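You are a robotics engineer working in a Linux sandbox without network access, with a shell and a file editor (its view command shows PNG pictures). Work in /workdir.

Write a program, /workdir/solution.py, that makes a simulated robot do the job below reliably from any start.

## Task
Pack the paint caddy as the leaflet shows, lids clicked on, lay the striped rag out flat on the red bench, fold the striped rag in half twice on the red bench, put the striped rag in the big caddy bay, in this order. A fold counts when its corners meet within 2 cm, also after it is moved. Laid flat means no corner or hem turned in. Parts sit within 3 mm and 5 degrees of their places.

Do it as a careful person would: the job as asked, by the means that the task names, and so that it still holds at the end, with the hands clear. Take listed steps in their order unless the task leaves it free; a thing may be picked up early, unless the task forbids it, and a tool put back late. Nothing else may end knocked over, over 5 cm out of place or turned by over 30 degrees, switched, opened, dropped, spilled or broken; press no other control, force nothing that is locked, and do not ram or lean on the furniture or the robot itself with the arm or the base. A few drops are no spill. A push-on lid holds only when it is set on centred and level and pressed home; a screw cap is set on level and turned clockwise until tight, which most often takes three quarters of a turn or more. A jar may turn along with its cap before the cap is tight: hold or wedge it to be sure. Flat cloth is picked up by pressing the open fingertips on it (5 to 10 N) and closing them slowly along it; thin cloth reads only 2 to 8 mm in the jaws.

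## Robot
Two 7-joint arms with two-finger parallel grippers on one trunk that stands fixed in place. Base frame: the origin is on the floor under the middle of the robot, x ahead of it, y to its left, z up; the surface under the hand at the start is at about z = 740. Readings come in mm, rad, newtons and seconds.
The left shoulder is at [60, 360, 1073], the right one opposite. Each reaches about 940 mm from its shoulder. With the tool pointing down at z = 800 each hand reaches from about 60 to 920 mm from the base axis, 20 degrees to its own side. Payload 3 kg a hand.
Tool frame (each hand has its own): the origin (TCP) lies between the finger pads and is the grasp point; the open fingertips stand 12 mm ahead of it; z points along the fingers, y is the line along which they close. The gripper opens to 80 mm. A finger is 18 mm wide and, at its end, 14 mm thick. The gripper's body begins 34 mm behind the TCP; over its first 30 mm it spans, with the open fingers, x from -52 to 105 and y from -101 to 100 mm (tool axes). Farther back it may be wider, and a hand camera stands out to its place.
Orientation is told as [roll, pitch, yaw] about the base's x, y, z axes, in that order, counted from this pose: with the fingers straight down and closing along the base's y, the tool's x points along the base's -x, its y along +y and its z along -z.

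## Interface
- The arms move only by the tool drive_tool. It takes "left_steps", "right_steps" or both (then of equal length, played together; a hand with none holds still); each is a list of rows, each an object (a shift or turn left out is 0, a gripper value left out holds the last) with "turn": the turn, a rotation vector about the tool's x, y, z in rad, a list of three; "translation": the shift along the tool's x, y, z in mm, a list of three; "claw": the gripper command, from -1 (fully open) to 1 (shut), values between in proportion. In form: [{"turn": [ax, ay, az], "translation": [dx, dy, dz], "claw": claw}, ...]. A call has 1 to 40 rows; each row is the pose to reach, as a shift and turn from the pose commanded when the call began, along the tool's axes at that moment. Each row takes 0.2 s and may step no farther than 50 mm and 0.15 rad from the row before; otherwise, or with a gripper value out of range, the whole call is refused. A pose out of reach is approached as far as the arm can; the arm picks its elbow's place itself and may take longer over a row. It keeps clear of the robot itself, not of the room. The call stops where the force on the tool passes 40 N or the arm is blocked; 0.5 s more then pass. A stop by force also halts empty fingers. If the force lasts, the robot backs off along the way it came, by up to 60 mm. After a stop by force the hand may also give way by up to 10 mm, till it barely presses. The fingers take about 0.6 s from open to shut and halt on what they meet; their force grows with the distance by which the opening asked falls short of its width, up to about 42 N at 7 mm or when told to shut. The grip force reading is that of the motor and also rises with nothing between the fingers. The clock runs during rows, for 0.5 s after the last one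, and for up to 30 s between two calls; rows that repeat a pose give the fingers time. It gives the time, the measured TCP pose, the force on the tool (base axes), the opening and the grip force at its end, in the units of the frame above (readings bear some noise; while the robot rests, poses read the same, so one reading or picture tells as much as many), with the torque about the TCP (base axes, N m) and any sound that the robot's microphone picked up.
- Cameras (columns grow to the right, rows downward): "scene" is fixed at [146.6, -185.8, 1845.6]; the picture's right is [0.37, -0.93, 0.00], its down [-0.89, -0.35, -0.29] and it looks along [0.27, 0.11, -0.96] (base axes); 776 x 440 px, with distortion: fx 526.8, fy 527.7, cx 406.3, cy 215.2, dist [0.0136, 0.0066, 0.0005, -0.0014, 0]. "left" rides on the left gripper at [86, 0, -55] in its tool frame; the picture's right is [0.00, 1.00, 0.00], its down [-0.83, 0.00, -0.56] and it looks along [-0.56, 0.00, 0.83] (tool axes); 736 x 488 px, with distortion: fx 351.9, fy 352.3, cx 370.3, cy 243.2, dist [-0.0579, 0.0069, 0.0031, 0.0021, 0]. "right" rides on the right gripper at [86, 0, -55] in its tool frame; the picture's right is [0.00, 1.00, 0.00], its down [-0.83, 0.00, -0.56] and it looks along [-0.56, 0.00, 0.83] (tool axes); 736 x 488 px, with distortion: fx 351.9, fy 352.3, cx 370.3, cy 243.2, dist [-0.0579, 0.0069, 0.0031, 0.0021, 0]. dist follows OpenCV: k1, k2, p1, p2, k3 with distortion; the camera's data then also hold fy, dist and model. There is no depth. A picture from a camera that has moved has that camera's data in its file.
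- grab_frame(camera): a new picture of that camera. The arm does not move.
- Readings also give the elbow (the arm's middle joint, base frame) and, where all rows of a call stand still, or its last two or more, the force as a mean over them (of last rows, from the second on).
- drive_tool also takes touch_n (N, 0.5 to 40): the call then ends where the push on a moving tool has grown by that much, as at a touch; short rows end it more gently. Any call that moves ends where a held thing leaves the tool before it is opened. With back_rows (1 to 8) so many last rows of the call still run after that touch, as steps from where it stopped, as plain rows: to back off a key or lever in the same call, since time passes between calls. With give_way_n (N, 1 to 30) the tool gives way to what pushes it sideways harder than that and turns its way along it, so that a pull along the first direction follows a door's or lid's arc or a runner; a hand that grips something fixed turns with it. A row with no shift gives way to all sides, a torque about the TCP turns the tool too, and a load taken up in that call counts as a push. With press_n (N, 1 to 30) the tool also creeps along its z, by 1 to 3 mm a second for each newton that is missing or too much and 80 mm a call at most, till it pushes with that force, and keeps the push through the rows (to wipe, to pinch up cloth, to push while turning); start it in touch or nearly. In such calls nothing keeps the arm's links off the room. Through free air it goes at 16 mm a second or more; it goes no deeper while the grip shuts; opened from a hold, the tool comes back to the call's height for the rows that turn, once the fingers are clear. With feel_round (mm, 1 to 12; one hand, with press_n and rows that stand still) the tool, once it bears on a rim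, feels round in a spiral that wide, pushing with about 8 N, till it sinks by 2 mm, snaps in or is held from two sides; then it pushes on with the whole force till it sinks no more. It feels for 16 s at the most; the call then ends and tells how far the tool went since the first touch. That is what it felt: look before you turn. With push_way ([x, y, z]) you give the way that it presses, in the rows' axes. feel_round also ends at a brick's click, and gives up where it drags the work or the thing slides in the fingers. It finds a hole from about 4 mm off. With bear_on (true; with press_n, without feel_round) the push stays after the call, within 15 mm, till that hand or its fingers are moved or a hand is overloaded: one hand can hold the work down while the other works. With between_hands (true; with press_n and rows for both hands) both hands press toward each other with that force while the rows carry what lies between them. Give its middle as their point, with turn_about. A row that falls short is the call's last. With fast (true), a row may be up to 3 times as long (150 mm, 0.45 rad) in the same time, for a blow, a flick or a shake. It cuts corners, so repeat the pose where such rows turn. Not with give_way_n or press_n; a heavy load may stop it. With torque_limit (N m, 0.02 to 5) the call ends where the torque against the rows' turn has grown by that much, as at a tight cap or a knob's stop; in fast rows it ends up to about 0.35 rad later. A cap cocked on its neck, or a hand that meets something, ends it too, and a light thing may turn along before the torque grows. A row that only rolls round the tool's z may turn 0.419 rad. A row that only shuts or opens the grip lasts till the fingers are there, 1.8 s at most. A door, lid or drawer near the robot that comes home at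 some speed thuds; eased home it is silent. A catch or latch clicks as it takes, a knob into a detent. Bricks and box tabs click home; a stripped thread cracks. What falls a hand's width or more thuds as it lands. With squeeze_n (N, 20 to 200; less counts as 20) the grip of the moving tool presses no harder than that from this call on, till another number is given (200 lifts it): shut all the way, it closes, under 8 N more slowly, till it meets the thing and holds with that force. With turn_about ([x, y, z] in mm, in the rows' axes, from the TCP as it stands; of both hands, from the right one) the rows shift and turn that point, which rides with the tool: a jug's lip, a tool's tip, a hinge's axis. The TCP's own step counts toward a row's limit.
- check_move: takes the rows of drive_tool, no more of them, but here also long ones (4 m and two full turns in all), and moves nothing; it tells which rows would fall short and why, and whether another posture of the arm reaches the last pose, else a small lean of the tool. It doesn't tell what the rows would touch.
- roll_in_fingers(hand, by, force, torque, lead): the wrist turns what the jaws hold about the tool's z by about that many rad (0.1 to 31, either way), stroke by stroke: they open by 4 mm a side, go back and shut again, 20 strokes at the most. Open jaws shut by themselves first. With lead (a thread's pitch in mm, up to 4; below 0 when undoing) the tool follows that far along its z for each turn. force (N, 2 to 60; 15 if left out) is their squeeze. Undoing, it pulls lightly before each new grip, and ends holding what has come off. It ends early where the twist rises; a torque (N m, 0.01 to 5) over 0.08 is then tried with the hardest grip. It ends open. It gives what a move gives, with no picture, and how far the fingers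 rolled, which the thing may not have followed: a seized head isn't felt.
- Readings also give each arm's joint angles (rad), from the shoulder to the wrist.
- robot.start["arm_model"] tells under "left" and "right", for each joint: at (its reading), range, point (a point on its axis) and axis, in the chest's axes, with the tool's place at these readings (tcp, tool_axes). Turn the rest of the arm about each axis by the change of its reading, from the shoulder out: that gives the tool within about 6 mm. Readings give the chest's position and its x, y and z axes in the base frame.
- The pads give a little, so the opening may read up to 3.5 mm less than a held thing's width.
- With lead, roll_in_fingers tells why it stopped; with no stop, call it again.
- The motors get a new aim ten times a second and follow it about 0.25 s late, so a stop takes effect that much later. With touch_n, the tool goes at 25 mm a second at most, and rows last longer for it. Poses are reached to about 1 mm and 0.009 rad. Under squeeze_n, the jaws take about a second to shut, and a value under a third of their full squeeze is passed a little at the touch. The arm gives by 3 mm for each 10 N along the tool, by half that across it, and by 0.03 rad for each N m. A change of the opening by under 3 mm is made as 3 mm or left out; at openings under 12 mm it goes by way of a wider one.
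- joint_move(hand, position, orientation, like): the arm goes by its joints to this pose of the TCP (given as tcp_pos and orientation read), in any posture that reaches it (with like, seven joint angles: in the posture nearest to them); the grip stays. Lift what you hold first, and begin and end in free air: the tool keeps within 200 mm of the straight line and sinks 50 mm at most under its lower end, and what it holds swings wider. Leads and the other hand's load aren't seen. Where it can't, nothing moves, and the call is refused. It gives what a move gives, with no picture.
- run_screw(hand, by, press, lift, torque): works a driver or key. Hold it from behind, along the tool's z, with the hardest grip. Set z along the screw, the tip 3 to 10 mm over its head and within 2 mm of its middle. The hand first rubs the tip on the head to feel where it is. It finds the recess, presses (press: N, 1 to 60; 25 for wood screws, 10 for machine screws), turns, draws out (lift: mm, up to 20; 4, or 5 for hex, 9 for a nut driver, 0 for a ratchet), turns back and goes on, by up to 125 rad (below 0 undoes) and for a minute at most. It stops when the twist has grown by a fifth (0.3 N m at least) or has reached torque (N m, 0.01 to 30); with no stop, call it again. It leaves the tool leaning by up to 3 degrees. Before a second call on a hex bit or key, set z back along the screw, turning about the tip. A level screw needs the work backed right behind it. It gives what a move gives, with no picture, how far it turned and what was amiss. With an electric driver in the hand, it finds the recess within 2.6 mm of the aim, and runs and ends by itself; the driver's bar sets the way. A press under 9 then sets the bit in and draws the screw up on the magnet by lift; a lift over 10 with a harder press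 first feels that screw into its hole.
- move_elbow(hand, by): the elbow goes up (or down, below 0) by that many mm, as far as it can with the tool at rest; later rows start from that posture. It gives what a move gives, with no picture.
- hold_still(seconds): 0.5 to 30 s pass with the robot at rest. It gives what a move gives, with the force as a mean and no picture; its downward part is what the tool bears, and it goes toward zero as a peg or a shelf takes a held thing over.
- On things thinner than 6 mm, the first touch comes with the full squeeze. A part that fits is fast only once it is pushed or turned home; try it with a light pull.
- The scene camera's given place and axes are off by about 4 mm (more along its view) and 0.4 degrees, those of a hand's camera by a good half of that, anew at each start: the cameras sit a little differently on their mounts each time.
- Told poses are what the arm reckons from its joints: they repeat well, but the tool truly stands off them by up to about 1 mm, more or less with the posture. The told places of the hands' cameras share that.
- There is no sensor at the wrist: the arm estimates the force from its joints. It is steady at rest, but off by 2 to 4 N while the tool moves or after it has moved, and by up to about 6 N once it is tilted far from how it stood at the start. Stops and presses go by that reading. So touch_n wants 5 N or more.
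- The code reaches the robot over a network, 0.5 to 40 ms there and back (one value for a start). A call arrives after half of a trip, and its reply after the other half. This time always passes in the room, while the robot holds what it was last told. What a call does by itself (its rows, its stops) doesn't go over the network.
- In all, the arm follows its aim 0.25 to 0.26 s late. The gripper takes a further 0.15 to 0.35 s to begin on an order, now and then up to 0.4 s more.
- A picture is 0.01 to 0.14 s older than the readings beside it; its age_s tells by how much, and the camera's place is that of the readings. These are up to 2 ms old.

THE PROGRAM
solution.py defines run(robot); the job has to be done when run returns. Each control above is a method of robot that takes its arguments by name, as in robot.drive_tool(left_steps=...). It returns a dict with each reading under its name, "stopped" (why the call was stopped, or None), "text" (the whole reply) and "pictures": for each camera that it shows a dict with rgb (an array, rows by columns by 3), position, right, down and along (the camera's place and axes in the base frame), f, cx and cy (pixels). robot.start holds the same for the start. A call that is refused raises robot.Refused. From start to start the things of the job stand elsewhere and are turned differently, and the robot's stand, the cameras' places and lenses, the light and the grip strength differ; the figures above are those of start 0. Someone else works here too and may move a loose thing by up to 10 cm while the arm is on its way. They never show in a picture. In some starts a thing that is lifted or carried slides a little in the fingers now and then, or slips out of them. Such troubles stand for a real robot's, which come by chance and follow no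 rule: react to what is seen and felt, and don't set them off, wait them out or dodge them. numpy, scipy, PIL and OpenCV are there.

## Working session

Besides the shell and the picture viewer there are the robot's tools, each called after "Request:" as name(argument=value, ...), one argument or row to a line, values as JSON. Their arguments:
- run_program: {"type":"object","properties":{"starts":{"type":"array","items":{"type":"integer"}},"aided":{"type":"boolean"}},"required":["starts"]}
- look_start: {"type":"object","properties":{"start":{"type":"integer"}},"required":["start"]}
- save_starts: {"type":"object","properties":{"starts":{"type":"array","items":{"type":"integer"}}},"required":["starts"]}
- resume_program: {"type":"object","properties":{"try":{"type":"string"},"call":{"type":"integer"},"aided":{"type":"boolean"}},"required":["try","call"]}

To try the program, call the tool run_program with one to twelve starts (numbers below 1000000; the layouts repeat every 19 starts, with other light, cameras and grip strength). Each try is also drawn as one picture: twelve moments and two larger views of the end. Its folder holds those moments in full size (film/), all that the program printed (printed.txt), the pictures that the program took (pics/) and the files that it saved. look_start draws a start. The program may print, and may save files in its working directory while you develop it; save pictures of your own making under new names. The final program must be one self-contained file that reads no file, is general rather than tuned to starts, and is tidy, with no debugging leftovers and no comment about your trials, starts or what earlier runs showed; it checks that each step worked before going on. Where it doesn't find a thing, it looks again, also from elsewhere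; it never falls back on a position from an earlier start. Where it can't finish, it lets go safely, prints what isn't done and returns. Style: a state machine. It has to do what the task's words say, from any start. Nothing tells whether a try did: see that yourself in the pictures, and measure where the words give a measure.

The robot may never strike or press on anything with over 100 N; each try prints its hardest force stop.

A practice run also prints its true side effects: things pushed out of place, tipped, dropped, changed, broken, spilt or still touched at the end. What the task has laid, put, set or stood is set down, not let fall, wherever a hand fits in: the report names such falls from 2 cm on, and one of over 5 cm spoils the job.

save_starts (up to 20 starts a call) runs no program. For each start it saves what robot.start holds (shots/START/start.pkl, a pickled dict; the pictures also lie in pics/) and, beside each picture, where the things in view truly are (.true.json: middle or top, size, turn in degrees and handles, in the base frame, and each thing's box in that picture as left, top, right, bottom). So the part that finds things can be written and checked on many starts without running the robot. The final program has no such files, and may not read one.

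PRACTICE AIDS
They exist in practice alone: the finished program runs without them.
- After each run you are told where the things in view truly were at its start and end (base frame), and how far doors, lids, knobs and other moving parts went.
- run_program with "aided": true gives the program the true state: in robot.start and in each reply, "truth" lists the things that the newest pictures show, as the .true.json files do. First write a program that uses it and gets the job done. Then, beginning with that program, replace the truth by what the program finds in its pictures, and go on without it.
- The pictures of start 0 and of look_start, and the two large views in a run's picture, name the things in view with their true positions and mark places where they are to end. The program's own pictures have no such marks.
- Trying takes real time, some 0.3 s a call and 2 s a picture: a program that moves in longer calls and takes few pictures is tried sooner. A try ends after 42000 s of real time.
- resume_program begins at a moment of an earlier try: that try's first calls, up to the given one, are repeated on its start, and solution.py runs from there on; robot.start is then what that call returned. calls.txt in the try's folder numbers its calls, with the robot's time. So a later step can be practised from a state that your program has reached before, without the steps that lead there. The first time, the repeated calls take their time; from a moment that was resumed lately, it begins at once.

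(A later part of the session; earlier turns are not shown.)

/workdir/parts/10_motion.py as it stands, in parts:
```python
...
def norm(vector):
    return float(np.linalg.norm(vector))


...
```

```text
 1350 s: READ_RAG
 1352 s: FOLD_ONCE
 1397 s: READ_RAG
 1405 s: FOLD_TWICE
 1447 s: READ_RAG
 1450 s: UNCURL_RAG
 1468 s: READ_RAG
 1472 s: STOW_RAG
 1472 s: TURN_RAG
 1483 s: READ_RAG
 1486 s: STOW_RAG
 1528 s: CHECK_BAY
 1530 s: CENTRE_RAG
 1540 s: CHECK_BAY
Done: the caddy is packed, and the rag lies folded in its big bay.

start 262: the program ran to its end; ended at 6552 s after 3050 calls; force stops 0; side effects: none; picture: runs/065_start262/film.png
truly, at the start (base frame, mm): green sample pot middle [600.0, 513.0, 771.0], turned 169.0 degrees; blue sample pot middle [857.0, 445.0, 771.0], turned 175.0 degrees; yellow sample pot middle [487.0, 221.0, 771.0], turned 29.0 degrees; orange sample pot middle [803.0, 340.0, 771.0], turned -88.0 degrees; sash brush middle [544.0, 30.0, 748.0], turned -99.0 degrees; green pot lid middle [639.0, 424.0, 747.0], turned 7.0 degrees; blue pot lid middle [528.0, 129.0, 747.0], turned -65.0 degrees; yellow pot lid middle [469.0, 567.0, 747.0], turned 144.0 degrees; orange pot lid middle [542.0, 321.0, 747.0], turned -140.0 degrees; striped rag middle [731.0, 196.0, 756.0], its own corners [[611.0, 206.0, 741.0], [692.0, 259.0, 742.0], [886.0, 237.0, 741.0], [778.0, 119.0, 777.0]], 23% lying open; red bench top [770.0, 75.0, 740.0], turned -90.0 degrees; big caddy bay top [615.0, -131.0, 746.0], turned -90.0 degrees; paint caddy middle [615.0, -200.0, 758.0], turned -90.0 degrees
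truly, at the end (base frame, mm): green sample pot middle [513.0, -277.0, 777.0], turned 171.0 degrees; blue sample pot middle [582.0, -276.0, 777.0], turned 172.0 degrees; yellow sample pot middle [651.0, -275.0, 777.0], turned 35.0 degrees; orange sample pot middle [718.0, -276.0, 777.0], turned -87.0 degrees; sash brush middle [615.0, -340.0, 768.0], turned -90.0 degrees; green pot lid middle [513.0, -277.0, 806.0], turned 7.0 degrees; blue pot lid middle [582.0, -276.0, 806.0], turned -67.0 degrees; yellow pot lid middle [651.0, -275.0, 806.0], turned 150.0 degrees; orange pot lid middle [718.0, -276.0, 806.0], turned -137.0 degrees; striped rag middle [616.0, -138.0, 751.0], its own corners [[719.0, -71.0, 764.0], [717.0, -72.0, 749.0], [722.0, -70.0, 752.0], [713.0, -64.0, 757.0]], 25% lying open; red bench top [770.0, 75.0, 740.0], turned -90.0 degrees; big caddy bay top [615.0, -132.0, 746.0], turned -90.0 degrees; paint caddy middle [615.0, -201.0, 758.0], turned -90.0 degrees; leaflet middle [935.0, -250.0, 873.0], turned -86.0 degrees
NG_RAG
 3837 s: HANG_RAG
 3876 s: HANG_RAG
 3921 s: HANG_RAG
Setback: the move was stopped (stopped in row 7 (left hand): the held thing left the tool; the commanded pose is now the measured one)
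 3933 s: RECOVER
 3940 s: READ_RAG
 3948 s: HANG_RAG
 3979 s: HANG_RAG
 4024 s: HANG_RAG
 4063 s: HANG_RAG
 4097 s: HANG_RAG
 4135 s: HANG_RAG
 4171 s: HANG_RAG
 4201 s: SPAN_RAG
 4230 s: READ_RAG
 4254 s: SPREAD_RAG
 4292 s: READ_RAG
 4300 s: SMOOTH_RAG
 4329 s: READ_RAG
 4349 s: SPREAD_RAG
Setback: a hand fell short of its aim
 4374 s: RECOVER
 4382 s: READ_RAG
 4406 s: SPREAD_RAG
 4450 s: READ_RAG
 4471 s: SPREAD_RAG
 4508 s: READ_RAG
 4512 s: HANG_RAG
 4548 s: SPAN_RAG
 4577 s: READ_RAG
 4596 s: SPREAD_RAG
 4638 s: READ_RAG
 4646 s: SMOOTH_RAG
 4675 s: READ_RAG
 4694 s: SPREAD_RAG
 4731 s: READ_RAG
 4749 s: SPREAD_RAG
 4787 s: READ_RAG
 4791 s: SMOOTH_RAG
 4820 s: READ_RAG
 4823 s: FOLD_ONCE
 4870 s: READ_RAG
 4878 s: FOLD_TWICE
 4923 s: READ_RAG
 4932 s: UNCURL_RAG
 4949 s: READ_RAG
 4958 s: HANG_RAG
 4989 s: SPAN_RAG
 5019 s: READ_RAG
 5039 s: SPREAD_RAG
 5075 s: READ_RAG
 5096 s: SPREAD_RAG
 5133 s: READ_RAG
 5154 s: SPREAD_RAG
 5194 s: READ_RAG
 5215 s: SPREAD_RAG
 5252 s: READ_RAG
 5255 s: HANG_RAG
 5292 s: SPAN_RAG
 5297 s: HANG_RAG
 5324 s: SPAN_RAG
 5348 s: READ_RAG
 5368 s: SPREAD_RAG
 5403 s: READ_RAG
 5412 s: SMOOTH_RAG
 5440 s: READ_RAG
 5460 s: SPREAD_RAG
 5496 s: READ_RAG
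 5503 s: SMOOTH_RAG
 5533 s: READ_RAG
 5538 s: FOLD_ONCE
 5587 s: READ_RAG
 5595 s: FOLD_TWICE
 5595 s: DRAW_RAG
 5604 s: READ_RAG
 5611 s: FOLD_TWICE
 5650 s: READ_RAG
 5659 s: UNCURL_RAG
 5676 s: READ_RAG
 5684 s: HANG_RAG
 5720 s: HANG_RAG
 5756 s: SPAN_RAG
 5781 s: READ_RAG
 5799 s: SPREAD_RAG
 5838 s: READ_RAG
 5853 s: SPREAD_RAG
Setback: a hand fell short of its aim
 5877 s: RECOVER
 5885 s: READ_RAG
 5905 s: SPREAD_RAG
 5944 s: READ_RAG
 5959 s: SPREAD_RAG
 5995 s: READ_RAG
 6004 s: HANG_RAG
 6034 s: SPAN_RAG
 6064 s: READ_RAG
 6084 s: SPREAD_RAG
 6122 s: READ_RAG
 6138 s: SPREAD_RAG
 6177 s: READ_RAG
 6196 s: SPREAD_RAG
 6233 s: READ_RAG
 6241 s: SMOOTH_RAG
 6269 s: READ_RAG
 6289 s: SPREAD_RAG
 6325 s: READ_RAG
 6330 s: SMOOTH_RAG
 6358 s: READ_RAG
 6363 s: FOLD_ONCE
 6411 s: READ_RAG
 6415 s: FOLD_TWICE
 6415 s: DRAW_RAG
 6424 s: READ_RAG
 6431 s: FOLD_TWICE
 6472 s: READ_RAG
 6480 s: UNCURL_RAG
 6498 s: READ_RAG
 6506 s: STOW_RAG
 6506 s: TURN_RAG
 6517 s: READ_RAG
 6520 s: STOW_RAG
 6551 s: CHECK_BAY
Done: the caddy is packed, and the rag lies folded in its big bay.

start 263: the program ran to its end; ended at 4103 s after 1999 calls; force stops 0; side effects: none; picture: runs/065_start263/film.png
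truly, at the start (base frame, mm): green sample pot middle [728.0, 128.0, 771.0], turned 36.0 degrees; blue sample pot middle [487.0, 106.0, 771.0], turned -89.0 degrees; yellow sample pot middle [514.0, 263.0, 771.0], turned -94.0 degrees; orange sample pot middle [611.0, 190.0, 771.0], turned 124.0 degrees; sash brush middle [615.0, -186.0, 748.0], turned -84.0 degrees; green pot lid middle [428.0, 211.0, 747.0], turned -63.0 degrees; blue pot lid middle [530.0, -100.0, 747.0], turned 18.0 degrees; yellow pot lid middle [624.0, 292.0, 747.0], turned 100.0 degrees; orange pot lid middle [432.0, -90.0, 747.0], turned 167.0 degrees; striped rag middle [699.0, 21.0, 758.0], its own corners [[577.0, 34.0, 741.0], [664.0, 85.0, 741.0], [828.0, 89.0, 741.0], [697.0, 5.0, 786.0]], 22% lying open; red bench top [720.0, -125.0, 740.0], turned -90.0 degrees; big caddy bay top [565.0, -331.0, 746.0], turned -90.0 degrees; paint caddy middle [565.0, -400.0, 758.0], turned -90.0 degrees; leaflet middle [885.0, -395.0, 873.0], turned -99.0 degrees
truly, at the end (base frame, mm): green sample pot middle [463.0, -474.0, 777.0], turned 34.0 degrees; blue sample pot middle [532.0, -472.0, 777.0], turned -89.0 degrees; yellow sample pot middle [600.0, -473.0, 777.0], turned -96.0 degrees; orange sample pot middle [668.0, -473.0, 777.0], turned 122.0 degrees; sash brush middle [564.0, -537.0, 768.0], turned -91.0 degrees; green pot lid middle [463.0, -473.0, 806.0], turned -63.0 degrees; blue pot lid middle [532.0, -472.0, 806.0], turned 18.0 degrees; yellow pot lid middle [600.0, -473.0, 806.0], turned 99.0 degrees; orange pot lid middle [668.0, -473.0, 806.0], turned 165.0 degrees; striped rag middle [566.0, -328.0, 750.0], its own corners [[662.0, -256.0, 750.0], [670.0, -253.0,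 748.0], [671.0, -264.0, 753.0], [667.0, -259.0, 748.0]], 26% lying open; red bench top [720.0, -125.0, 740.0], turned -90.0 degrees; big caddy bay top [565.0, -329.0, 746.0], turned -90.0 degrees; paint caddy middle [565.0, -398.0, 758.0], turned -90.0 degrees; leaflet middle [885.0, -395.0, 873.0], turned -99.0 degrees
 1488 s: FOLD_ONCE
 1532 s: READ_RAG
 1541 s: FOLD_TWICE
 1581 s: READ_RAG
 1585 s: UNCURL_RAG
 1603 s: READ_RAG
 1606 s: STOW_RAG
 1606 s: TURN_RAG
 1617 s: READ_RAG
 1620 s: HANG_RAG
 1649 s: SPAN_RAG
 1678 s: READ_RAG
 1692 s: SPREAD_RAG
 1730 s: READ_RAG
 1734 s: SMOOTH_RAG
 1762 s: READ_RAG
 1779 s: SPREAD_RAG
 1815 s: READ_RAG
 1821 s: SMOOTH_RAG
 1848 s: READ_RAG
 1852 s: FOLD_ONCE
 1902 s: READ_RAG
 1911 s: FOLD_TWICE
 1950 s: READ_RAG
 1958 s: UNCURL_RAG
 1975 s: READ_RAG
 1983 s: HANG_RAG
 2016 s: SPAN_RAG
 2044 s: READ_RAG
 2065 s: SPREAD_RAG
 2104 s: READ_RAG
 2124 s: SPREAD_RAG
 2163 s: READ_RAG
 2179 s: SPREAD_RAG
 2214 s: READ_RAG
 2220 s: SMOOTH_RAG
 2248 s: READ_RAG
 2253 s: FOLD_ONCE
 2297 s: READ_RAG
 2306 s: FOLD_TWICE
 2345 s: READ_RAG
 2353 s: UNCURL_RAG
 2371 s: READ_RAG
 2379 s: HANG_RAG
 2404 s: SPAN_RAG
 2428 s: READ_RAG
 2443 s: SPREAD_RAG
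 2482 s: READ_RAG
 2497 s: SPREAD_RAG
 2536 s: READ_RAG
 2551 s: SPREAD_RAG
 2589 s: READ_RAG
 2596 s: SMOOTH_RAG
 2624 s: READ_RAG
 2628 s: FOLD_ONCE
 2673 s: READ_RAG
 2678 s: FOLD_TWICE
 2730 s: READ_RAG
 2734 s: UNCURL_RAG
 2752 s: READ_RAG
 2756 s: HANG_RAG
 2785 s: SPAN_RAG
 2813 s: READ_RAG
 2827 s: SPREAD_RAG
 2869 s: READ_RAG
 2883 s: SPREAD_RAG
 2923 s: READ_RAG
 2930 s: SMOOTH_RAG
 2958 s: READ_RAG
 2972 s: SPREAD_RAG
 3008 s: READ_RAG
 3013 s: SMOOTH_RAG
 3041 s: READ_RAG
 3045 s: FOLD_ONCE
 3090 s: READ_RAG
 3099 s: FOLD_TWICE
 3139 s: READ_RAG
 3143 s: UNCURL_RAG
 3162 s: READ_RAG
 3166 s: HANG_RAG
 3194 s: SPAN_RAG
 3224 s: READ_RAG
 3240 s: SPREAD_RAG
 3281 s: READ_RAG
 3285 s: SMOOTH_RAG
 3313 s: READ_RAG
 3317 s: FOLD_ONCE
 3363 s: READ_RAG
 3369 s: FOLD_TWICE
 3418 s: READ_RAG
 3423 s: UNCURL_RAG
 3441 s: READ_RAG
 3445 s: HANG_RAG
 3474 s: SPAN_RAG
 3504 s: READ_RAG
 3521 s: SPREAD_RAG
 3556 s: READ_RAG
 3562 s: SMOOTH_RAG
 3590 s: READ_RAG
 3594 s: FOLD_ONCE
 3637 s: READ_RAG
 3646 s: FOLD_TWICE
 3688 s: READ_RAG
 3692 s: UNCURL_RAG
 3711 s: READ_RAG
 3714 s: HANG_RAG
 3743 s: SPAN_RAG
 3771 s: READ_RAG
 3787 s: SPREAD_RAG
Setback: a hand fell short of its aim
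 3813 s: RECOVER
 3820 s: READ_RAG
 3841 s: SPREAD_RAG
 3879 s: READ_RAG
 3884 s: SMOOTH_RAG
 3912 s: READ_RAG
 3916 s: FOLD_ONCE
 3963 s: READ_RAG
 3968 s: FOLD_TWICE
 4007 s: READ_RAG
 4011 s: UNCURL_RAG
 4028 s: READ_RAG
 4032 s: STOW_RAG
 4032 s: TURN_RAG
 4043 s: READ_RAG
 4046 s: STOW_RAG
 4090 s: CHECK_BAY
 4092 s: CENTRE_RAG
 4101 s: CHECK_BAY
Done: the caddy is packed, and the rag lies folded in its big bay.

start 264: the program ran to its end; ended at 5135 s after 5213 calls; force stops 1, the hardest at 40 N; side effects: none; picture: runs/065_start264/film.png
truly, at the start (base frame, mm): green sample pot middle [748.0, 242.0, 771.0], turned 158.0 degrees; blue sample pot middle [475.0, 402.0, 771.0], turned 145.0 degrees; yellow sample pot middle [527.0, 277.0, 771.0], turned 54.0 degrees; orange sample pot middle [660.0, 217.0, 771.0], turned 18.0 degrees; sash brush middle [602.0, -63.0, 748.0], turned -92.0 degrees; green pot lid middle [400.0, 292.0, 747.0], turned -88.0 degrees; blue pot lid middle [457.0, 79.0, 747.0], turned 70.0 degrees; yellow pot lid middle [645.0, 404.0, 747.0], turned 23.0 degrees; orange pot lid middle [478.0, 188.0, 747.0], turned 1.0 degrees; striped rag middle [679.0, 84.0, 759.0], its own corners [[565.0, 83.0, 741.0], [657.0, 145.0, 743.0], [843.0, 122.0, 741.0], [709.0, -20.0, 741.0]], 26% lying open; red bench top [720.0, -25.0, 740.0], turned -90.0 degrees; big caddy bay top [565.0, -231.0, 746.0], turned -90.0 degrees; paint caddy middle [565.0, -300.0, 758.0], turned -90.0 degrees; leaflet middle [867.0, -251.0, 873.0], turned -87.0 degrees
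truly, at the end (base frame, mm): green sample pot middle [463.0, -375.0, 777.0], turned 158.0 degrees; blue sample pot middle [531.0, -375.0, 777.0], turned 146.0 degrees; yellow sample pot middle [599.0, -375.0, 777.0], turned 55.0 degrees; orange sample pot middle [668.0, -377.0, 777.0], turned 49.0 degrees; sash brush middle [603.0, -54.0, 748.0], turned -106.0 degrees; green pot lid middle [400.0, 292.0, 747.0], turned -88.0 degrees; blue pot lid middle [531.0, -375.0, 806.0], turned 71.0 degrees; yellow pot lid middle [645.0, 404.0, 747.0], turned 23.0 degrees; orange pot lid middle [489.0, -564.0, 747.0], turned 0.0 degrees; striped rag middle [679.0, 84.0, 759.0], its own corners [[565.0, 83.0, 741.0], [657.0, 145.0, 743.0], [843.0, 122.0, 741.0], [709.0, -20.0, 741.0]], 26% lying open; red bench top [720.0, -25.0, 740.0], turned -90.0 degrees; big caddy bay top [565.0, -231.0, 746.0], turned -90.0 degrees; paint caddy middle [565.0, -300.0, 758.0], turned -90.0 degrees

 4310 s: RECOVER
 4311 s: SET_DOWN
 4319 s: PICK
 4324 s: FIT_LID
Setback: the orange lid does not click on
 4371 s: RECOVER
 4372 s: SET_DOWN
 4379 s: PICK
 4384 s: FIT_LID
Setback: the orange lid does not click on
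 4414 s: RECOVER
 4415 s: SET_DOWN
 4423 s: PICK
 4427 s: FIT_LID
Setback: the orange lid does not click on
 4457 s: RECOVER
 4458 s: SET_DOWN
 4466 s: PICK
 4471 s: FIT_LID
Setback: the orange lid does not click on
 4504 s: RECOVER
 4505 s: SET_DOWN
 4512 s: PICK
 4517 s: FIT_LID
Setback: the orange lid does not click on
 4547 s: RECOVER
 4548 s: SET_DOWN
 4556 s: PICK
 4561 s: FIT_LID
Setback: the orange lid does not click on
 4592 s: RECOVER
 4593 s: SET_DOWN
 4601 s: PICK
 4605 s: FIT_LID
Setback: the orange lid does not click on
 4644 s: RECOVER
 4645 s: SET_DOWN
 4653 s: PICK
 4659 s: FIT_LID
Setback: the orange lid does not click on
 4694 s: RECOVER
 4695 s: SET_DOWN
 4703 s: PICK
 4707 s: FIT_LID
Setback: the orange lid does not click on
 4738 s: RECOVER
 4739 s: SET_DOWN
 4747 s: PICK
 4751 s: FIT_LID
Setback: the orange lid does not click on
 4782 s: RECOVER
 4782 s: SET_DOWN
 4790 s: PICK
 4794 s: FIT_LID
Setback: the orange lid does not click on
 4834 s: RECOVER
 4835 s: SET_DOWN
 4842 s: PICK
 4847 s: FIT_LID
Setback: the orange lid does not click on
 4878 s: RECOVER
 4879 s: SET_DOWN
 4887 s: PICK
 4891 s: FIT_LID
Setback: the orange lid does not click on
 4928 s: RECOVER
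 4929 s: SET_DOWN
 4936 s: PICK
 4941 s: FIT_LID
Setback: the orange lid does not click on
 4972 s: RECOVER
 4973 s: SET_DOWN
Setback: the move was stopped (stopped in row 5 (right hand): the held thing left the tool; the commanded pose is now the measured one)
 4976 s: RECOVER
 4978 s: SURVEY
 4983 s: CHOOSE
 4983 s: SEARCH
 5002 s: PICK
 5008 s: FIT_LID
Setback: the orange lid does not click on
 5039 s: RECOVER
 5040 s: SET_DOWN
 5047 s: PICK
 5052 s: FIT_LID
Setback: the orange lid does not click on
 5082 s: RECOVER
 5083 s: SET_DOWN
 5091 s: PICK
 5096 s: FIT_LID
Setback: the orange lid does not click on
 5130 s: RECOVER
 5131 s: SET_DOWN
Setback: the move was stopped (stopped in row 9 (right hand): the held thing left the tool; the commanded pose is now the measured one)
Not done: the green lid is not in its place; the yellow lid is not in its place; the orange lid is not in its place; the brush is not in its place; the rag is not laid out flat; the rag is not folded once; the rag is not folded twice, corner on corner; the rag is not neatly in the big bay.

start 265: the program ran to its end; ended at 8112 s after 3686 calls; force stops 5, the hardest at 66 N; side effects: none; picture: runs/065_start265/film.png
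truly, at the start (base frame, mm): green sample pot middle [717.0, 268.0, 771.0], turned -178.0 degrees; blue sample pot middle [455.0, 239.0, 771.0], turned -104.0 degrees; yellow sample pot middle [545.0, 361.0, 771.0], turned 13.0 degrees; orange sample pot middle [616.0, 250.0, 771.0], turned 42.0 degrees; sash brush middle [475.0, -72.0, 748.0], turned 98.0 degrees; green pot lid middle [362.0, 312.0, 747.0], turned -120.0 degrees; blue pot lid middle [414.0, 14.0, 747.0], turned -178.0 degrees; yellow pot lid middle [354.0, 456.0, 747.0], turned 116.0 degrees; orange pot lid middle [359.0, 151.0, 747.0], turned 138.0 degrees; striped rag middle [632.0, 85.0, 763.0], its own corners [[515.0, 104.0, 741.0], [597.0, 143.0, 741.0], [760.0, 134.0, 741.0], [642.0, 3.0, 741.0]], 21% lying open; red bench top [620.0, -25.0, 740.0], turned -90.0 degrees; big caddy bay top [465.0, -231.0, 746.0], turned -90.0 degrees; paint caddy middle [465.0, -300.0, 758.0], turned -90.0 degrees; leaflet middle [808.0, -256.0, 873.0], turned -97.0 degrees
truly, at the end (base frame, mm): green sample pot middle [363.0, -377.0, 777.0], turned -178.0 degrees; blue sample pot middle [431.0, -375.0, 777.0], turned -104.0 degrees; yellow sample pot middle [500.0, -376.0, 777.0], turned 12.0 degrees; orange sample pot middle [567.0, -376.0, 777.0], turned 43.0 degrees; sash brush middle [466.0, -441.0, 768.0], turned -90.0 degrees; green pot lid middle [363.0, -377.0, 806.0], turned -120.0 degrees; blue pot lid middle [431.0, -375.0, 806.0], turned -179.0 degrees; yellow pot lid middle [500.0, -376.0, 806.0], turned 117.0 degrees; orange pot lid middle [567.0, -376.0, 806.0], turned 140.0 degrees; striped rag middle [465.0, -232.0, 751.0], its own corners [[567.0, -152.0, 750.0], [564.0, -166.0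, 749.0], [566.0, -161.0, 747.0], [566.0, -170.0, 753.0]], 26% lying open; red bench top [620.0, -25.0, 740.0], turned -90.0 degrees; big caddy bay top [464.0, -232.0, 746.0], turned -90.0 degrees; paint caddy middle [464.0, -301.0, 758.0], turned -90.0 degrees; leaflet middle [808.0, -256.0, 873.0], turned -97.0 degrees
AD_RAG
 5784 s: STOW_RAG
 5784 s: TURN_RAG
 5795 s: READ_RAG
 5798 s: STOW_RAG
 5843 s: CHECK_BAY
 5845 s: CENTRE_RAG
 5855 s: CHECK_BAY
 5880 s: READ_RAG
 5891 s: HANG_RAG
Setback: the move was stopped (stopped in row 10 (left hand): the force on the tool passed its limit at 47 N (the readings are from after the stop); the commanded pose is now the measured one)
 5908 s: RECOVER
 5911 s: READ_RAG
 5928 s: HANG_RAG
 5968 s: HANG_RAG
 6008 s: HANG_RAG
 6050 s: HANG_RAG
 6087 s: HANG_RAG
 6124 s: HANG_RAG
 6164 s: HANG_RAG
 6195 s: SPAN_RAG
 6230 s: READ_RAG
 6250 s: SPREAD_RAG
 6287 s: READ_RAG
 6302 s: SPREAD_RAG
 6348 s: READ_RAG
 6368 s: SPREAD_RAG
 6409 s: READ_RAG
 6413 s: SMOOTH_RAG
 6441 s: READ_RAG
 6455 s: SPREAD_RAG
 6492 s: READ_RAG
 6495 s: HANG_RAG
 6527 s: SPAN_RAG
 6551 s: READ_RAG
 6567 s: SPREAD_RAG
 6605 s: READ_RAG
 6609 s: SMOOTH_RAG
 6637 s: READ_RAG
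 6650 s: SPREAD_RAG
 6687 s: READ_RAG
 6691 s: SMOOTH_RAG
 6720 s: READ_RAG
 6723 s: FOLD_ONCE
 6767 s: READ_RAG
 6776 s: FOLD_TWICE
 6817 s: READ_RAG
 6821 s: UNCURL_RAG
 6839 s: READ_RAG
 6842 s: STOW_RAG
 6842 s: TURN_RAG
 6853 s: READ_RAG
 6857 s: STOW_RAG
 6938 s: CHECK_BAY
 6964 s: READ_RAG
 6972 s: HANG_RAG
Setback: the move was stopped (stopped in row 9 (left hand): the held thing left the tool; the commanded pose is now the measured one)
 6983 s: RECOVER
 6985 s: READ_RAG
 7000 s: HANG_RAG
 7033 s: HANG_RAG
 7067 s: HANG_RAG
 7108 s: HANG_RAG
 7150 s: HANG_RAG
 7180 s: SPAN_RAG
 7204 s: READ_RAG
 7223 s: SPREAD_RAG
 7264 s: READ_RAG
 7267 s: SMOOTH_RAG
 7296 s: READ_RAG
 7310 s: SPREAD_RAG
 7350 s: READ_RAG
 7354 s: SMOOTH_RAG
 7382 s: READ_RAG
 7396 s: SPREAD_RAG
 7429 s: READ_RAG
 7432 s: SMOOTH_RAG
 7460 s: READ_RAG
 7463 s: FOLD_ONCE
 7509 s: READ_RAG
 7518 s: FOLD_TWICE
 7553 s: READ_RAG
 7561 s: UNCURL_RAG
 7579 s: READ_RAG
 7582 s: STOW_RAG
 7582 s: TURN_RAG
 7593 s: READ_RAG
 7596 s: STOW_RAG
 7644 s: CHECK_BAY
 7647 s: CENTRE_RAG
 7656 s: CHECK_BAY
 7686 s: READ_RAG
 7697 s: HANG_RAG
 7728 s: SPAN_RAG
 7752 s: READ_RAG
 7768 s: SPREAD_RAG
 7806 s: READ_RAG
 7810 s: SMOOTH_RAG
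 7838 s: READ_RAG
 7852 s: SPREAD_RAG
 7886 s: READ_RAG
 7889 s: SMOOTH_RAG
 7917 s: READ_RAG
 7920 s: FOLD_ONCE
 7968 s: READ_RAG
 7976 s: FOLD_TWICE
 8012 s: READ_RAG
 8020 s: UNCURL_RAG
 8038 s: READ_RAG
 8042 s: STOW_RAG
 8042 s: TURN_RAG
 8052 s: READ_RAG
 8056 s: STOW_RAG
 8099 s: CHECK_BAY
 8101 s: CENTRE_RAG
 8111 s: CHECK_BAY
Done: the caddy is packed, and the rag lies folded in its big bay.

start 266: the program ran to its end; ended at 2421 s after 1177 calls; force stops 4, the hardest at 70 N; side effects: none; picture: runs/065_start266/film.png
truly, at the start (base frame, mm): green sample pot middle [530.0, 365.0, 771.0], turned 177.0 degrees; blue sample pot middle [410.0, 213.0, 771.0], turned 136.0 degrees; yellow sample pot middle [537.0, 228.0, 771.0], turned -88.0 degrees; orange sample pot middle [442.0, 364.0, 771.0], turned -26.0 degrees; sash brush middle [500.0, -127.0, 748.0], turned 77.0 degrees; green pot lid middle [286.0, 138.0, 747.0], turned -69.0 degrees; blue pot lid middle [383.0, -31.0, 747.0], turned -178.0 degrees; yellow pot lid middle [326.0, 266.0, 747.0], turned -95.0 degrees; orange pot lid middle [244.0, -14.0, 747.0], turned 51.0 degrees; striped rag middle [531.0, 46.0, 756.0], its own corners [[411.0, 56.0, 741.0], [492.0, 109.0, 742.0], [686.0, 87.0, 741.0], [578.0, -31.0, 777.0]], 23% lying open; red bench top [570.0, -75.0, 740.0], turned -90.0 degrees; leaflet middle [774.0, -325.0, 873.0], turned -88.0 degrees; paint caddy middle [415.0, -350.0, 758.0], turned -90.0 degrees
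truly, at the end (base frame, mm): green sample pot middle [312.0, -426.0, 777.0], turned 41.0 degrees; blue sample pot middle [380.0, -425.0, 777.0], turned 136.0 degrees; yellow sample pot middle [448.0, -425.0, 777.0], turned -87.0 degrees; orange sample pot middle [516.0, -425.0, 777.0], turned -27.0 degrees; sash brush middle [416.0, -489.0, 768.0], turned -92.0 degrees; green pot lid middle [312.0, -426.0, 806.0], turned -69.0 degrees; blue pot lid middle [380.0, -425.0, 806.0], turned 127.0 degrees; yellow pot lid middle [448.0, -425.0, 806.0], turned -117.0 degrees; orange pot lid middle [516.0, -425.0, 806.0], turned 50.0 degrees; striped rag middle [413.0, -285.0, 751.0], its own corners [[512.0, -217.0, 766.0], [507.0, -214.0, 750.0], [519.0, -215.0, 752.0], [516.0, -207.0, 757.0]], 26% lying open; red bench top [570.0, -75.0, 740.0], turned -90.0 degrees; big caddy bay top [414.0, -282.0, 746.0], turned -90.0 degrees; paint caddy middle [415.0, -351.0, 758.0], turned -90.0 degrees; leaflet middle [774.0, -325.0, 873.0], turned -88.0 degrees
 left the tool; the commanded pose is now the measured one)
  469 s: RECOVER
  473 s: READ_RAG
  497 s: SPREAD_RAG
Setback: the rag's edge does not come taut
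  513 s: RECOVER
  528 s: READ_RAG
  540 s: HANG_RAG
  575 s: HANG_RAG
Setback: the move was stopped (stopped in row 2 (left hand): the force on the tool passed its limit at 58 N (the readings are from after the stop); the commanded pose is now the measured one)
  587 s: RECOVER
  589 s: READ_RAG
  602 s: HANG_RAG
  637 s: HANG_RAG
  670 s: SPAN_RAG
  698 s: READ_RAG
  708 s: HANG_RAG
  746 s: HANG_RAG
  774 s: SPAN_RAG
  804 s: READ_RAG
  819 s: SPREAD_RAG
  860 s: READ_RAG
  863 s: SMOOTH_RAG
  892 s: READ_RAG
  894 s: FOLD_ONCE
  939 s: READ_RAG
  947 s: FOLD_TWICE
  986 s: READ_RAG
  989 s: UNCURL_RAG
 1008 s: READ_RAG
 1012 s: STOW_RAG
 1012 s: TURN_RAG
 1022 s: READ_RAG
 1026 s: STOW_RAG
 1068 s: CHECK_BAY
 1070 s: CENTRE_RAG
 1079 s: CHECK_BAY
 1105 s: READ_RAG
 1117 s: HANG_RAG
Setback: the rag is not in the left hand
 1130 s: RECOVER
 1134 s: READ_RAG
 1152 s: HANG_RAG
 1194 s: HANG_RAG
 1238 s: HANG_RAG
 1272 s: SPAN_RAG
 1298 s: READ_RAG
 1315 s: SPREAD_RAG
 1352 s: READ_RAG
 1368 s: SPREAD_RAG
 1408 s: READ_RAG
 1429 s: SPREAD_RAG
 1466 s: READ_RAG
 1472 s: SMOOTH_RAG
 1500 s: READ_RAG
 1506 s: FOLD_ONCE
 1551 s: READ_RAG
 1559 s: FOLD_TWICE
 1599 s: READ_RAG
 1603 s: UNCURL_RAG
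 1620 s: READ_RAG
 1624 s: HANG_RAG
 1650 s: SPAN_RAG
 1677 s: READ_RAG
 1693 s: SPREAD_RAG
 1729 s: READ_RAG
 1733 s: SMOOTH_RAG
 1762 s: READ_RAG
 1766 s: FOLD_ONCE
 1815 s: READ_RAG
 1823 s: HANG_RAG
 1856 s: SPAN_RAG
 1885 s: READ_RAG
 1907 s: SPREAD_RAG
 1946 s: READ_RAG
 1960 s: SPREAD_RAG
 1998 s: READ_RAG
 2003 s: SMOOTH_RAG
 2031 s: READ_RAG
 2035 s: FOLD_ONCE
 2081 s: READ_RAG
 2086 s: FOLD_TWICE
 2086 s: DRAW_RAG
 2095 s: READ_RAG
 2100 s: FOLD_TWICE
 2100 s: DRAW_RAG
 2109 s: READ_RAG
 2116 s: FOLD_TWICE
 2116 s: HANG_RAG
 2149 s: SPAN_RAG
 2177 s: READ_RAG
 2194 s: SPREAD_RAG
 2230 s: READ_RAG
 2237 s: SMOOTH_RAG
Setback: the move was stopped (stopped in row 1 (left hand): the force on the tool passed its limit at 50 N (the readings are from after the stop); the commanded pose is now the measured one)
 2243 s: RECOVER
 2245 s: READ_RAG
 2254 s: FOLD_ONCE
 2301 s: READ_RAG
 2310 s: FOLD_TWICE
 2350 s: READ_RAG
 2354 s: UNCURL_RAG
 2372 s: READ_RAG
 2375 s: STOW_RAG
 2375 s: TURN_RAG
 2386 s: READ_RAG
 2390 s: STOW_RAG
 2419 s: CHECK_BAY
Done: the caddy is packed, and the rag lies folded in its big bay.

start 267: the program ran to its end; ended at 1023 s after 530 calls; force stops 0; side effects: none; picture: runs/065_start267/film.png
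truly, at the start (base frame, mm): green sample pot middle [632.0, 400.0, 771.0], turned -92.0 degrees; blue sample pot middle [524.0, 255.0, 771.0], turned -157.0 degrees; yellow sample pot middle [427.0, 444.0, 771.0], turned 98.0 degrees; orange sample pot middle [537.0, 433.0, 771.0], turned 160.0 degrees; sash brush middle [528.0, -28.0, 748.0], turned -82.0 degrees; green pot lid middle [312.0, 297.0, 747.0], turned -93.0 degrees; blue pot lid middle [353.0, 16.0, 747.0], turned 166.0 degrees; yellow pot lid middle [422.0, 313.0, 747.0], turned 36.0 degrees; orange pot lid middle [395.0, 158.0, 747.0], turned 141.0 degrees; striped rag middle [640.0, 79.0, 759.0], its own corners [[523.0, 75.0, 741.0], [598.0, 146.0, 741.0], [760.0, 135.0, 741.0], [674.0, -33.0, 741.0]], 25% lying open; red bench top [620.0, -25.0, 740.0], turned -90.0 degrees; big caddy bay top [465.0, -231.0, 746.0], turned -90.0 degrees; leaflet middle [794.0, -333.0, 873.0], turned -100.0 degrees; paint caddy middle [465.0, -300.0, 758.0], turned -90.0 degrees
truly, at the end (base frame, mm): green sample pot middle [362.0, -374.0, 777.0], turned -92.0 degrees; blue sample pot middle [431.0, -373.0, 777.0], turned -157.0 degrees; yellow sample pot middle [499.0, -374.0, 777.0], turned 98.0 degrees; orange sample pot middle [568.0, -374.0, 777.0], turned 160.0 degrees; sash brush middle [465.0, -438.0, 768.0], turned -89.0 degrees; green pot lid middle [362.0, -374.0, 806.0], turned -93.0 degrees; blue pot lid middle [431.0, -373.0, 806.0], turned 167.0 degrees; yellow pot lid middle [499.0, -374.0, 806.0], turned 35.0 degrees; orange pot lid middle [568.0, -374.0, 806.0], turned 141.0 degrees; striped rag middle [465.0, -232.0, 751.0], its own corners [[566.0, -161.0, 750.0], [567.0, -157.0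, 757.0], [568.0, -158.0, 758.0], [563.0, -163.0, 747.0]], 26% lying open; red bench top [620.0, -25.0, 740.0], turned -90.0 degrees; big caddy bay top [465.0, -230.0, 746.0], turned -90.0 degrees; paint caddy middle [465.0, -299.0, 758.0], turned -90.0 degrees; leaflet middle [794.0, -333.0, 873.0], turned -100.0 degrees
    0 s: SURVEY
   30 s: CHOOSE
   30 s: PICK
   40 s: SET_DOWN
   49 s: PICK
   57 s: SEAT_POT
   66 s: CHOOSE
   66 s: PICK
   76 s: SEAT_POT
   86 s: CHOOSE
   86 s: PICK
   92 s: SET_DOWN
  101 s: PICK
  109 s: SEAT_POT
  117 s: CHOOSE
  117 s: PICK
  124 s: SET_DOWN
  133 s: PICK
  141 s: SEAT_POT
  150 s: CHOOSE
  150 s: PICK
  157 s: SET_DOWN
  165 s: PICK
  172 s: FIT_LID
  181 s: CHOOSE
  181 s: PICK
  188 s: FIT_LID
  196 s: CHOOSE
  196 s: PICK
  202 s: FIT_LID
  215 s: CHOOSE
  215 s: PICK
  222 s: SET_DOWN
  230 s: PICK
  238 s: FIT_LID
  246 s: CHOOSE
  246 s: PICK
  254 s: LAY_BRUSH
  262 s: TRIM_BRUSH
  264 s: CHOOSE
  264 s: CHECK_CADDY
  265 s: READ_RAG
  271 s: HANG_RAG
  302 s: SPAN_RAG
  334 s: READ_RAG
  356 s: SPREAD_RAG
  398 s: READ_RAG
  419 s: SPREAD_RAG
  460 s: READ_RAG
  464 s: SMOOTH_RAG
  492 s: READ_RAG
  495 s: FOLD_ONCE
  540 s: READ_RAG
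  548 s: FOLD_TWICE
  598 s: READ_RAG
  602 s: UNCURL_RAG
  621 s: READ_RAG
  624 s: HANG_RAG
  661 s: HANG_RAG
  699 s: HANG_RAG
  732 s: SPAN_RAG
  762 s: READ_RAG
  782 s: SPREAD_RAG
  822 s: READ_RAG
  827 s: SMOOTH_RAG
  855 s: READ_RAG
  858 s: FOLD_ONCE
  903 s: READ_RAG
  911 s: FOLD_TWICE
  950 s: READ_RAG
  954 s: UNCURL_RAG
  972 s: READ_RAG
  976 s: STOW_RAG
  976 s: TURN_RAG
  987 s: READ_RAG
  990 s: STOW_RAG
 1021 s: CHECK_BAY
Done: the caddy is packed, and the rag lies folded in its big bay.
```

```bash
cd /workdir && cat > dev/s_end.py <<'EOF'
import numpy as np
C = {256: [[611,-211,761],[617,-215,747],[618,-214,749],[608,-208,755]],
257: [[568,-162,747],[567,-170,771],[570,-158,755],[570,-160,749]],
258: [[567,-211,752],[565,-206,755],[571,-209,756],[564,-212,750]],
259: [[623,-263,764],[616,-261,747],[620,-258,748],[623,-256,755]],
260: [[668,-65,747],[662,-63,766],[666,-54,754],[668,-65,753]],
261: [[623,-220,753],[618,-207,748],[615,-203,748],[616,-204,750]],
262: [[719,-71,764],[717,-72,749],[722,-70,752],[713,-64,757]],
263: [[662,-256,750],[670,-253,748],[671,-264,753],[667,-259,748]],
265: [[567,-152,750],[564,-166,749],[566,-161,747],[566,-170,753]],
266: [[512,-217,766],[507,-214,750],[519,-215,752],[516,-207,757]],
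267: [[566,-161,750],[567,-157,757],[568,-158,758],[563,-163,747]]}
for k, c in C.items():
    c = np.array(c, float); d = c[:, None] - c
    print(k, 'xy', np.linalg.norm(d[..., :2], axis=2).max().round(1), '3d', np.linalg.norm(d, axis=2).max().round(1), 'top', c[:,2].max()-746)
EOF
python3 dev/s_end.py; ls runs/065_start264 | head; ls runs/065_start264/pics | wc -l; head -90 runs/065_start264/printed.txt | tr '\n' ';'
```

```text
256 xy 11.7 3d 15.7 top 15.0
257 xy 12.4 3d 25.3 top 25.0
258 xy 7.6 3d 9.7 top 10.0
259 xy 8.6 3d 18.5 top 18.0
260 xy 11.2 3d 20.0 top 20.0
261 xy 18.8 3d 19.4 top 7.0
262 xy 10.8 3d 15.2 top 18.0
263 xy 12.0 3d 12.4 top 7.0
265 xy 18.0 3d 18.3 top 7.0
266 xy 12.0 3d 17.0 top 20.0
267 xy 7.2 3d 13.1 top 12.0
calls.txt
film
film.png
pics
printed.txt
solution.py
2586
    0 s: SURVEY;   30 s: CHOOSE;   30 s: PICK;   40 s: SET_DOWN;   50 s: PICK;   58 s: SEAT_POT;   67 s: CHOOSE;   67 s: PICK;   76 s: SET_DOWN;   85 s: PICK;   94 s: SEAT_POT;Setback: the move was stopped (stopped in row 8 (right hand): the held thing left the tool; the commanded pose is now the measured one);   96 s: RECOVER;   97 s: SURVEY;  102 s: CHOOSE;  102 s: SEARCH;  122 s: PICK;Setback: the orange pot is out of reach;  122 s: RECOVER;  122 s: SURVEY;  128 s: CHOOSE;  128 s: SEARCH;  159 s: PICK;  169 s: SET_DOWN;  178 s: PICK;  185 s: SET_DOWN;  196 s: PICK;  202 s: SEAT_POT;  210 s: CHOOSE;  210 s: PICK;  217 s: SET_DOWN;  227 s: PICK;  236 s: SEAT_POT;  244 s: CHOOSE;  244 s: PICK;  253 s: SET_DOWN;  263 s: PICK;  271 s: SEAT_POT;  280 s: CHOOSE;  280 s: PICK;  287 s: FIT_LID;  297 s: CHOOSE;  297 s: PICK;  304 s: FIT_LID;Setback: the orange lid does not click on;  356 s: RECOVER;  357 s: SET_DOWN;  364 s: PICK;  369 s: FIT_LID;Setback: the orange lid does not click on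;  423 s: RECOVER;  424 s: SET_DOWN;  431 s: PICK;  436 s: FIT_LID;Setback: the orange lid does not click on;  496 s: RECOVER;  497 s: SET_DOWN;  504 s: PICK;  509 s: FIT_LID;Setback: the orange lid does not click on;  558 s: RECOVER;  558 s: SET_DOWN;  566 s: PICK;  570 s: FIT_LID;Setback: the orange lid does not click on;  632 s: RECOVER;  633 s: SET_DOWN;  641 s: PICK;  646 s: FIT_LID;Setback: the orange lid does not click on;  699 s: RECOVER;  700 s: SET_DOWN;  708 s: PICK;  712 s: FIT_LID;Setback: the orange lid does not click on;  767 s: RECOVER;  768 s: SET_DOWN;  776 s: PICK;  780 s: FIT_LID;Setback: the move was stopped (stopped in row 5 (right hand): the held thing left the tool; the commanded pose is now the measured one);  800 s: RECOVER;  803 s: SURVEY;  808 s: CHOOSE;  808 s: SEARCH;  823 s: NUDGE;  830 s: SEARCH;  845 s: PICK;  853 s: FIT_LID;Setback: the orange lid does not click on;  906 s: RECOVER;
```

```bash
cd /workdir && cat dev/mont.py | head -30; awk 'NR>=45 && NR<=150' runs/065_start264/calls.txt | grep -n "grab" | cut -c1-80 | tr '\n' ';'; ls runs/065_start264/pics | grep png | head -90 | tr '\n' ' '; head -5 runs/065_start264/calls.txt
```

```text
import sys,cv2,numpy as np,os
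def mont(files,out,cols=2,scale=1.0,rot=False):
    ims=[]
    for f in files:
        im=cv2.imread(f) if isinstance(f,str) else f
        if rot: im=im[::-1,::-1].copy()
        im=cv2.resize(im,None,fx=scale,fy=scale,interpolation=cv2.INTER_AREA if scale<1 else cv2.INTER_CUBIC)
        if isinstance(f,str): cv2.putText(im,'/'.join(f.split('/')[1:2]+f.split('/')[-1:])[:-4],(4,14),0,0.45,(0,255,255),1)
        ims.append(im)
    h=max(i.shape[0] for i in ims);w=max(i.shape[1] for i in ims)
    ims=[cv2.copyMakeBorder(i,0,h-i.shape[0],0,w-i.shape[1],0) for i in ims]
    while len(ims)%cols: ims.append(ims[0]*0)
    cv2.imwrite(out,np.vstack([np.hstack(ims[k:k+cols]) for k in range(0,len(ims),cols)]))
if __name__=='__main__':
    a=sys.argv[1:]
    mont(a[4:],a[0],int(a[1]),float(a[2]),a[3]=='r')
2:46 71.5 s grab_frame;5:49 74.9 s grab_frame;7:51 76.3 s grab_frame;9:53 79.2 s grab_frame;14:58 89.6 s grab_frame;17:61 92.1 s grab_frame;22:66 100.0 s grab_frame;23:67 100.1 s grab_frame;25:69 102.4 s grab_frame;26:70 102.5 s grab_frame;28:72 108.5 s grab_frame;29:73 108.5 s grab_frame;31:75 110.1 s grab_frame;32:76 110.2 s grab_frame;34:78 113.2 s grab_frame;35:79 113.2 s grab_frame;37:81 116.8 s grab_frame;39:83 119.9 s grab_frame;41:85 122.2 s grab_frame;44:88 126.4 s grab_frame;45:89 126.5 s grab_frame;47:91 128.3 s grab_frame;48:92 128.3 s grab_frame;50:94 135.1 s grab_frame;51:95 135.1 s grab_frame;53:97 137.6 s grab_frame;54:98 137.7 s grab_frame;56:100 139.2 s grab_frame;57:101 139.3 s grab_frame;59:103 143.3 s grab_frame;61:105 146.5 s grab_frame;63:107 149.4 s grab_frame;65:109 154.1 s grab_frame;67:111 157.2 s grab_frame;69:113 159.4 s grab_frame;71:115 164.4 s grab_frame;74:118 167.3 s grab_frame;77:121 172.3 s grab_frame;83:127 180.5 s grab_frame;86:130 183.4 s grab_frame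;89:133 189.6 s grab_frame;94:138 197.9 s grab_frame;97:141 200.4 s grab_frame;100:144 204.2 s grab_frame;105:149 209.9 s grab_frame;000_left.png 000_right.png 000_scene.png 002_left.png 003_right.png 005_left.png 006_right.png 009_right.png 011_right.png 013_right.png 016_left.png 018_left.png 020_left.png 023_left.png 026_left.png 028_right.png 031_left.png 037_right.png 041_right.png 045_right.png 052_right.png 055_left.png 058_left.png 060_right.png 063_left.png 069_right.png 073_right.png 079_left.png 080_right.png 083_left.png 084_right.png 087_left.png 088_right.png 090_left.png 091_right.png 093_left.png 094_right.png 097_right.png 099_right.png 1005_right.png 1010_right.png 1013_right.png 1016_right.png 101_right.png 1023_right.png 1031_right.png 1033_right.png 1040_right.png 1047_right.png 1054_right.png 105_left.png 1061_right.png 1068_right.png 106_right.png 1073_right.png 1078_right.png 1081_right.png 1085_right.png 108_left.png 1092_right.png 1099_right.png 109_right.png 1101_right.png 1108_right.png 1115_right.png 1123_right.png 112_left.png 1130_right.png 1132_right.png 1134_right.png 1139_right.png 113_right.png 1144_right.png 1150_right.png 1153_right.png 1156_right.png 115_left.png 1164_right.png 116_right.png 1171_right.png 1173_right.png 1181_right.png 1189_right.png 118_left.png 1196_right.png 119_right.png 1203_right.png 1205_right.png 1207_right.png 1211_right.png 1 2.3 s drive_tool
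2 2.3 s grab_frame
3 2.3 s grab_frame
4 4.9 s drive_tool
5 4.9 s grab_frame
```

View /workdir/runs/065_start264/film.png

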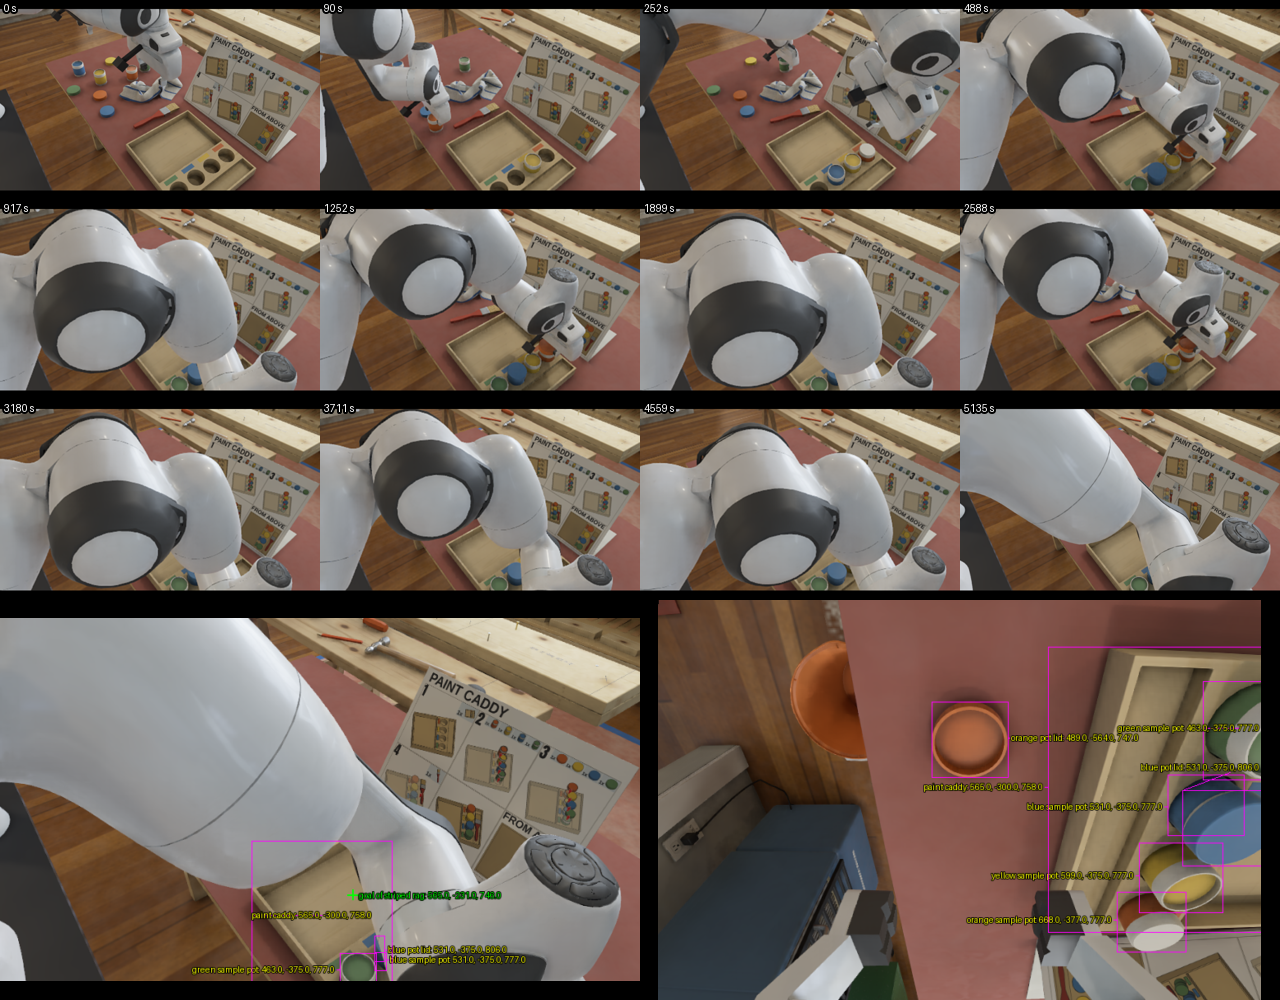

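```bash
cd /workdir && ls runs/065_start264/pics | grep png | sort -n | awk -F_ '$1+0>=95 && $1+0<=185' | tr '\n' ' '; sed -n 100,150p runs/065_start264/calls.txt | tr '\n' ';'
```

```text
097_right.png 099_right.png 101_right.png 105_left.png 106_right.png 108_left.png 109_right.png 112_left.png 113_right.png 115_left.png 116_right.png 118_left.png 119_right.png 122_right.png 124_right.png 126_right.png 129_right.png 131_right.png 133_right.png 136_right.png 139_right.png 142_right.png 149_right.png 152_right.png 156_right.png 161_right.png 165_right.png 168_right.png 173_right.png 176_left.png 179_left.png 181_right.png 183_left.png 100 139.2 s grab_frame;101 139.3 s grab_frame;102 143.3 s drive_tool;103 143.3 s grab_frame;104 146.5 s drive_tool;105 146.5 s grab_frame;106 149.4 s drive_tool;107 149.4 s grab_frame;108 154.1 s drive_tool;109 154.1 s grab_frame;110 157.2 s drive_tool;111 157.2 s grab_frame;112 159.4 s drive_tool;113 159.4 s grab_frame;114 164.4 s drive_tool;115 164.4 s grab_frame;116 165.1 s drive_tool;117 167.3 s drive_tool;118 167.3 s grab_frame;119 168.7 s drive_tool;120 172.3 s drive_tool;121 172.3 s grab_frame;122 176.1 s drive_tool;123 177.2 s drive_tool;124 178.3 s drive_tool;125 178.4 s check_move;126 180.5 s drive_tool;127 180.5 s grab_frame;128 181.3 s drive_tool;129 183.4 s drive_tool;130 183.4 s grab_frame;131 184.9 s drive_tool;132 189.6 s drive_tool;133 189.6 s grab_frame;134 193.0 s drive_tool;135 194.9 s drive_tool;136 196.0 s drive_tool;137 197.9 s drive_tool;138 197.9 s grab_frame;139 198.7 s drive_tool;140 200.4 s drive_tool;141 200.4 s grab_frame;142 201.6 s drive_tool;143 204.2 s drive_tool;144 204.2 s grab_frame;145 205.3 s drive_tool;146 207.7 s drive_tool;147 208.8 s drive_tool;148 209.9 s drive_tool;149 209.9 s grab_frame;150 212.4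 s drive_tool;
```

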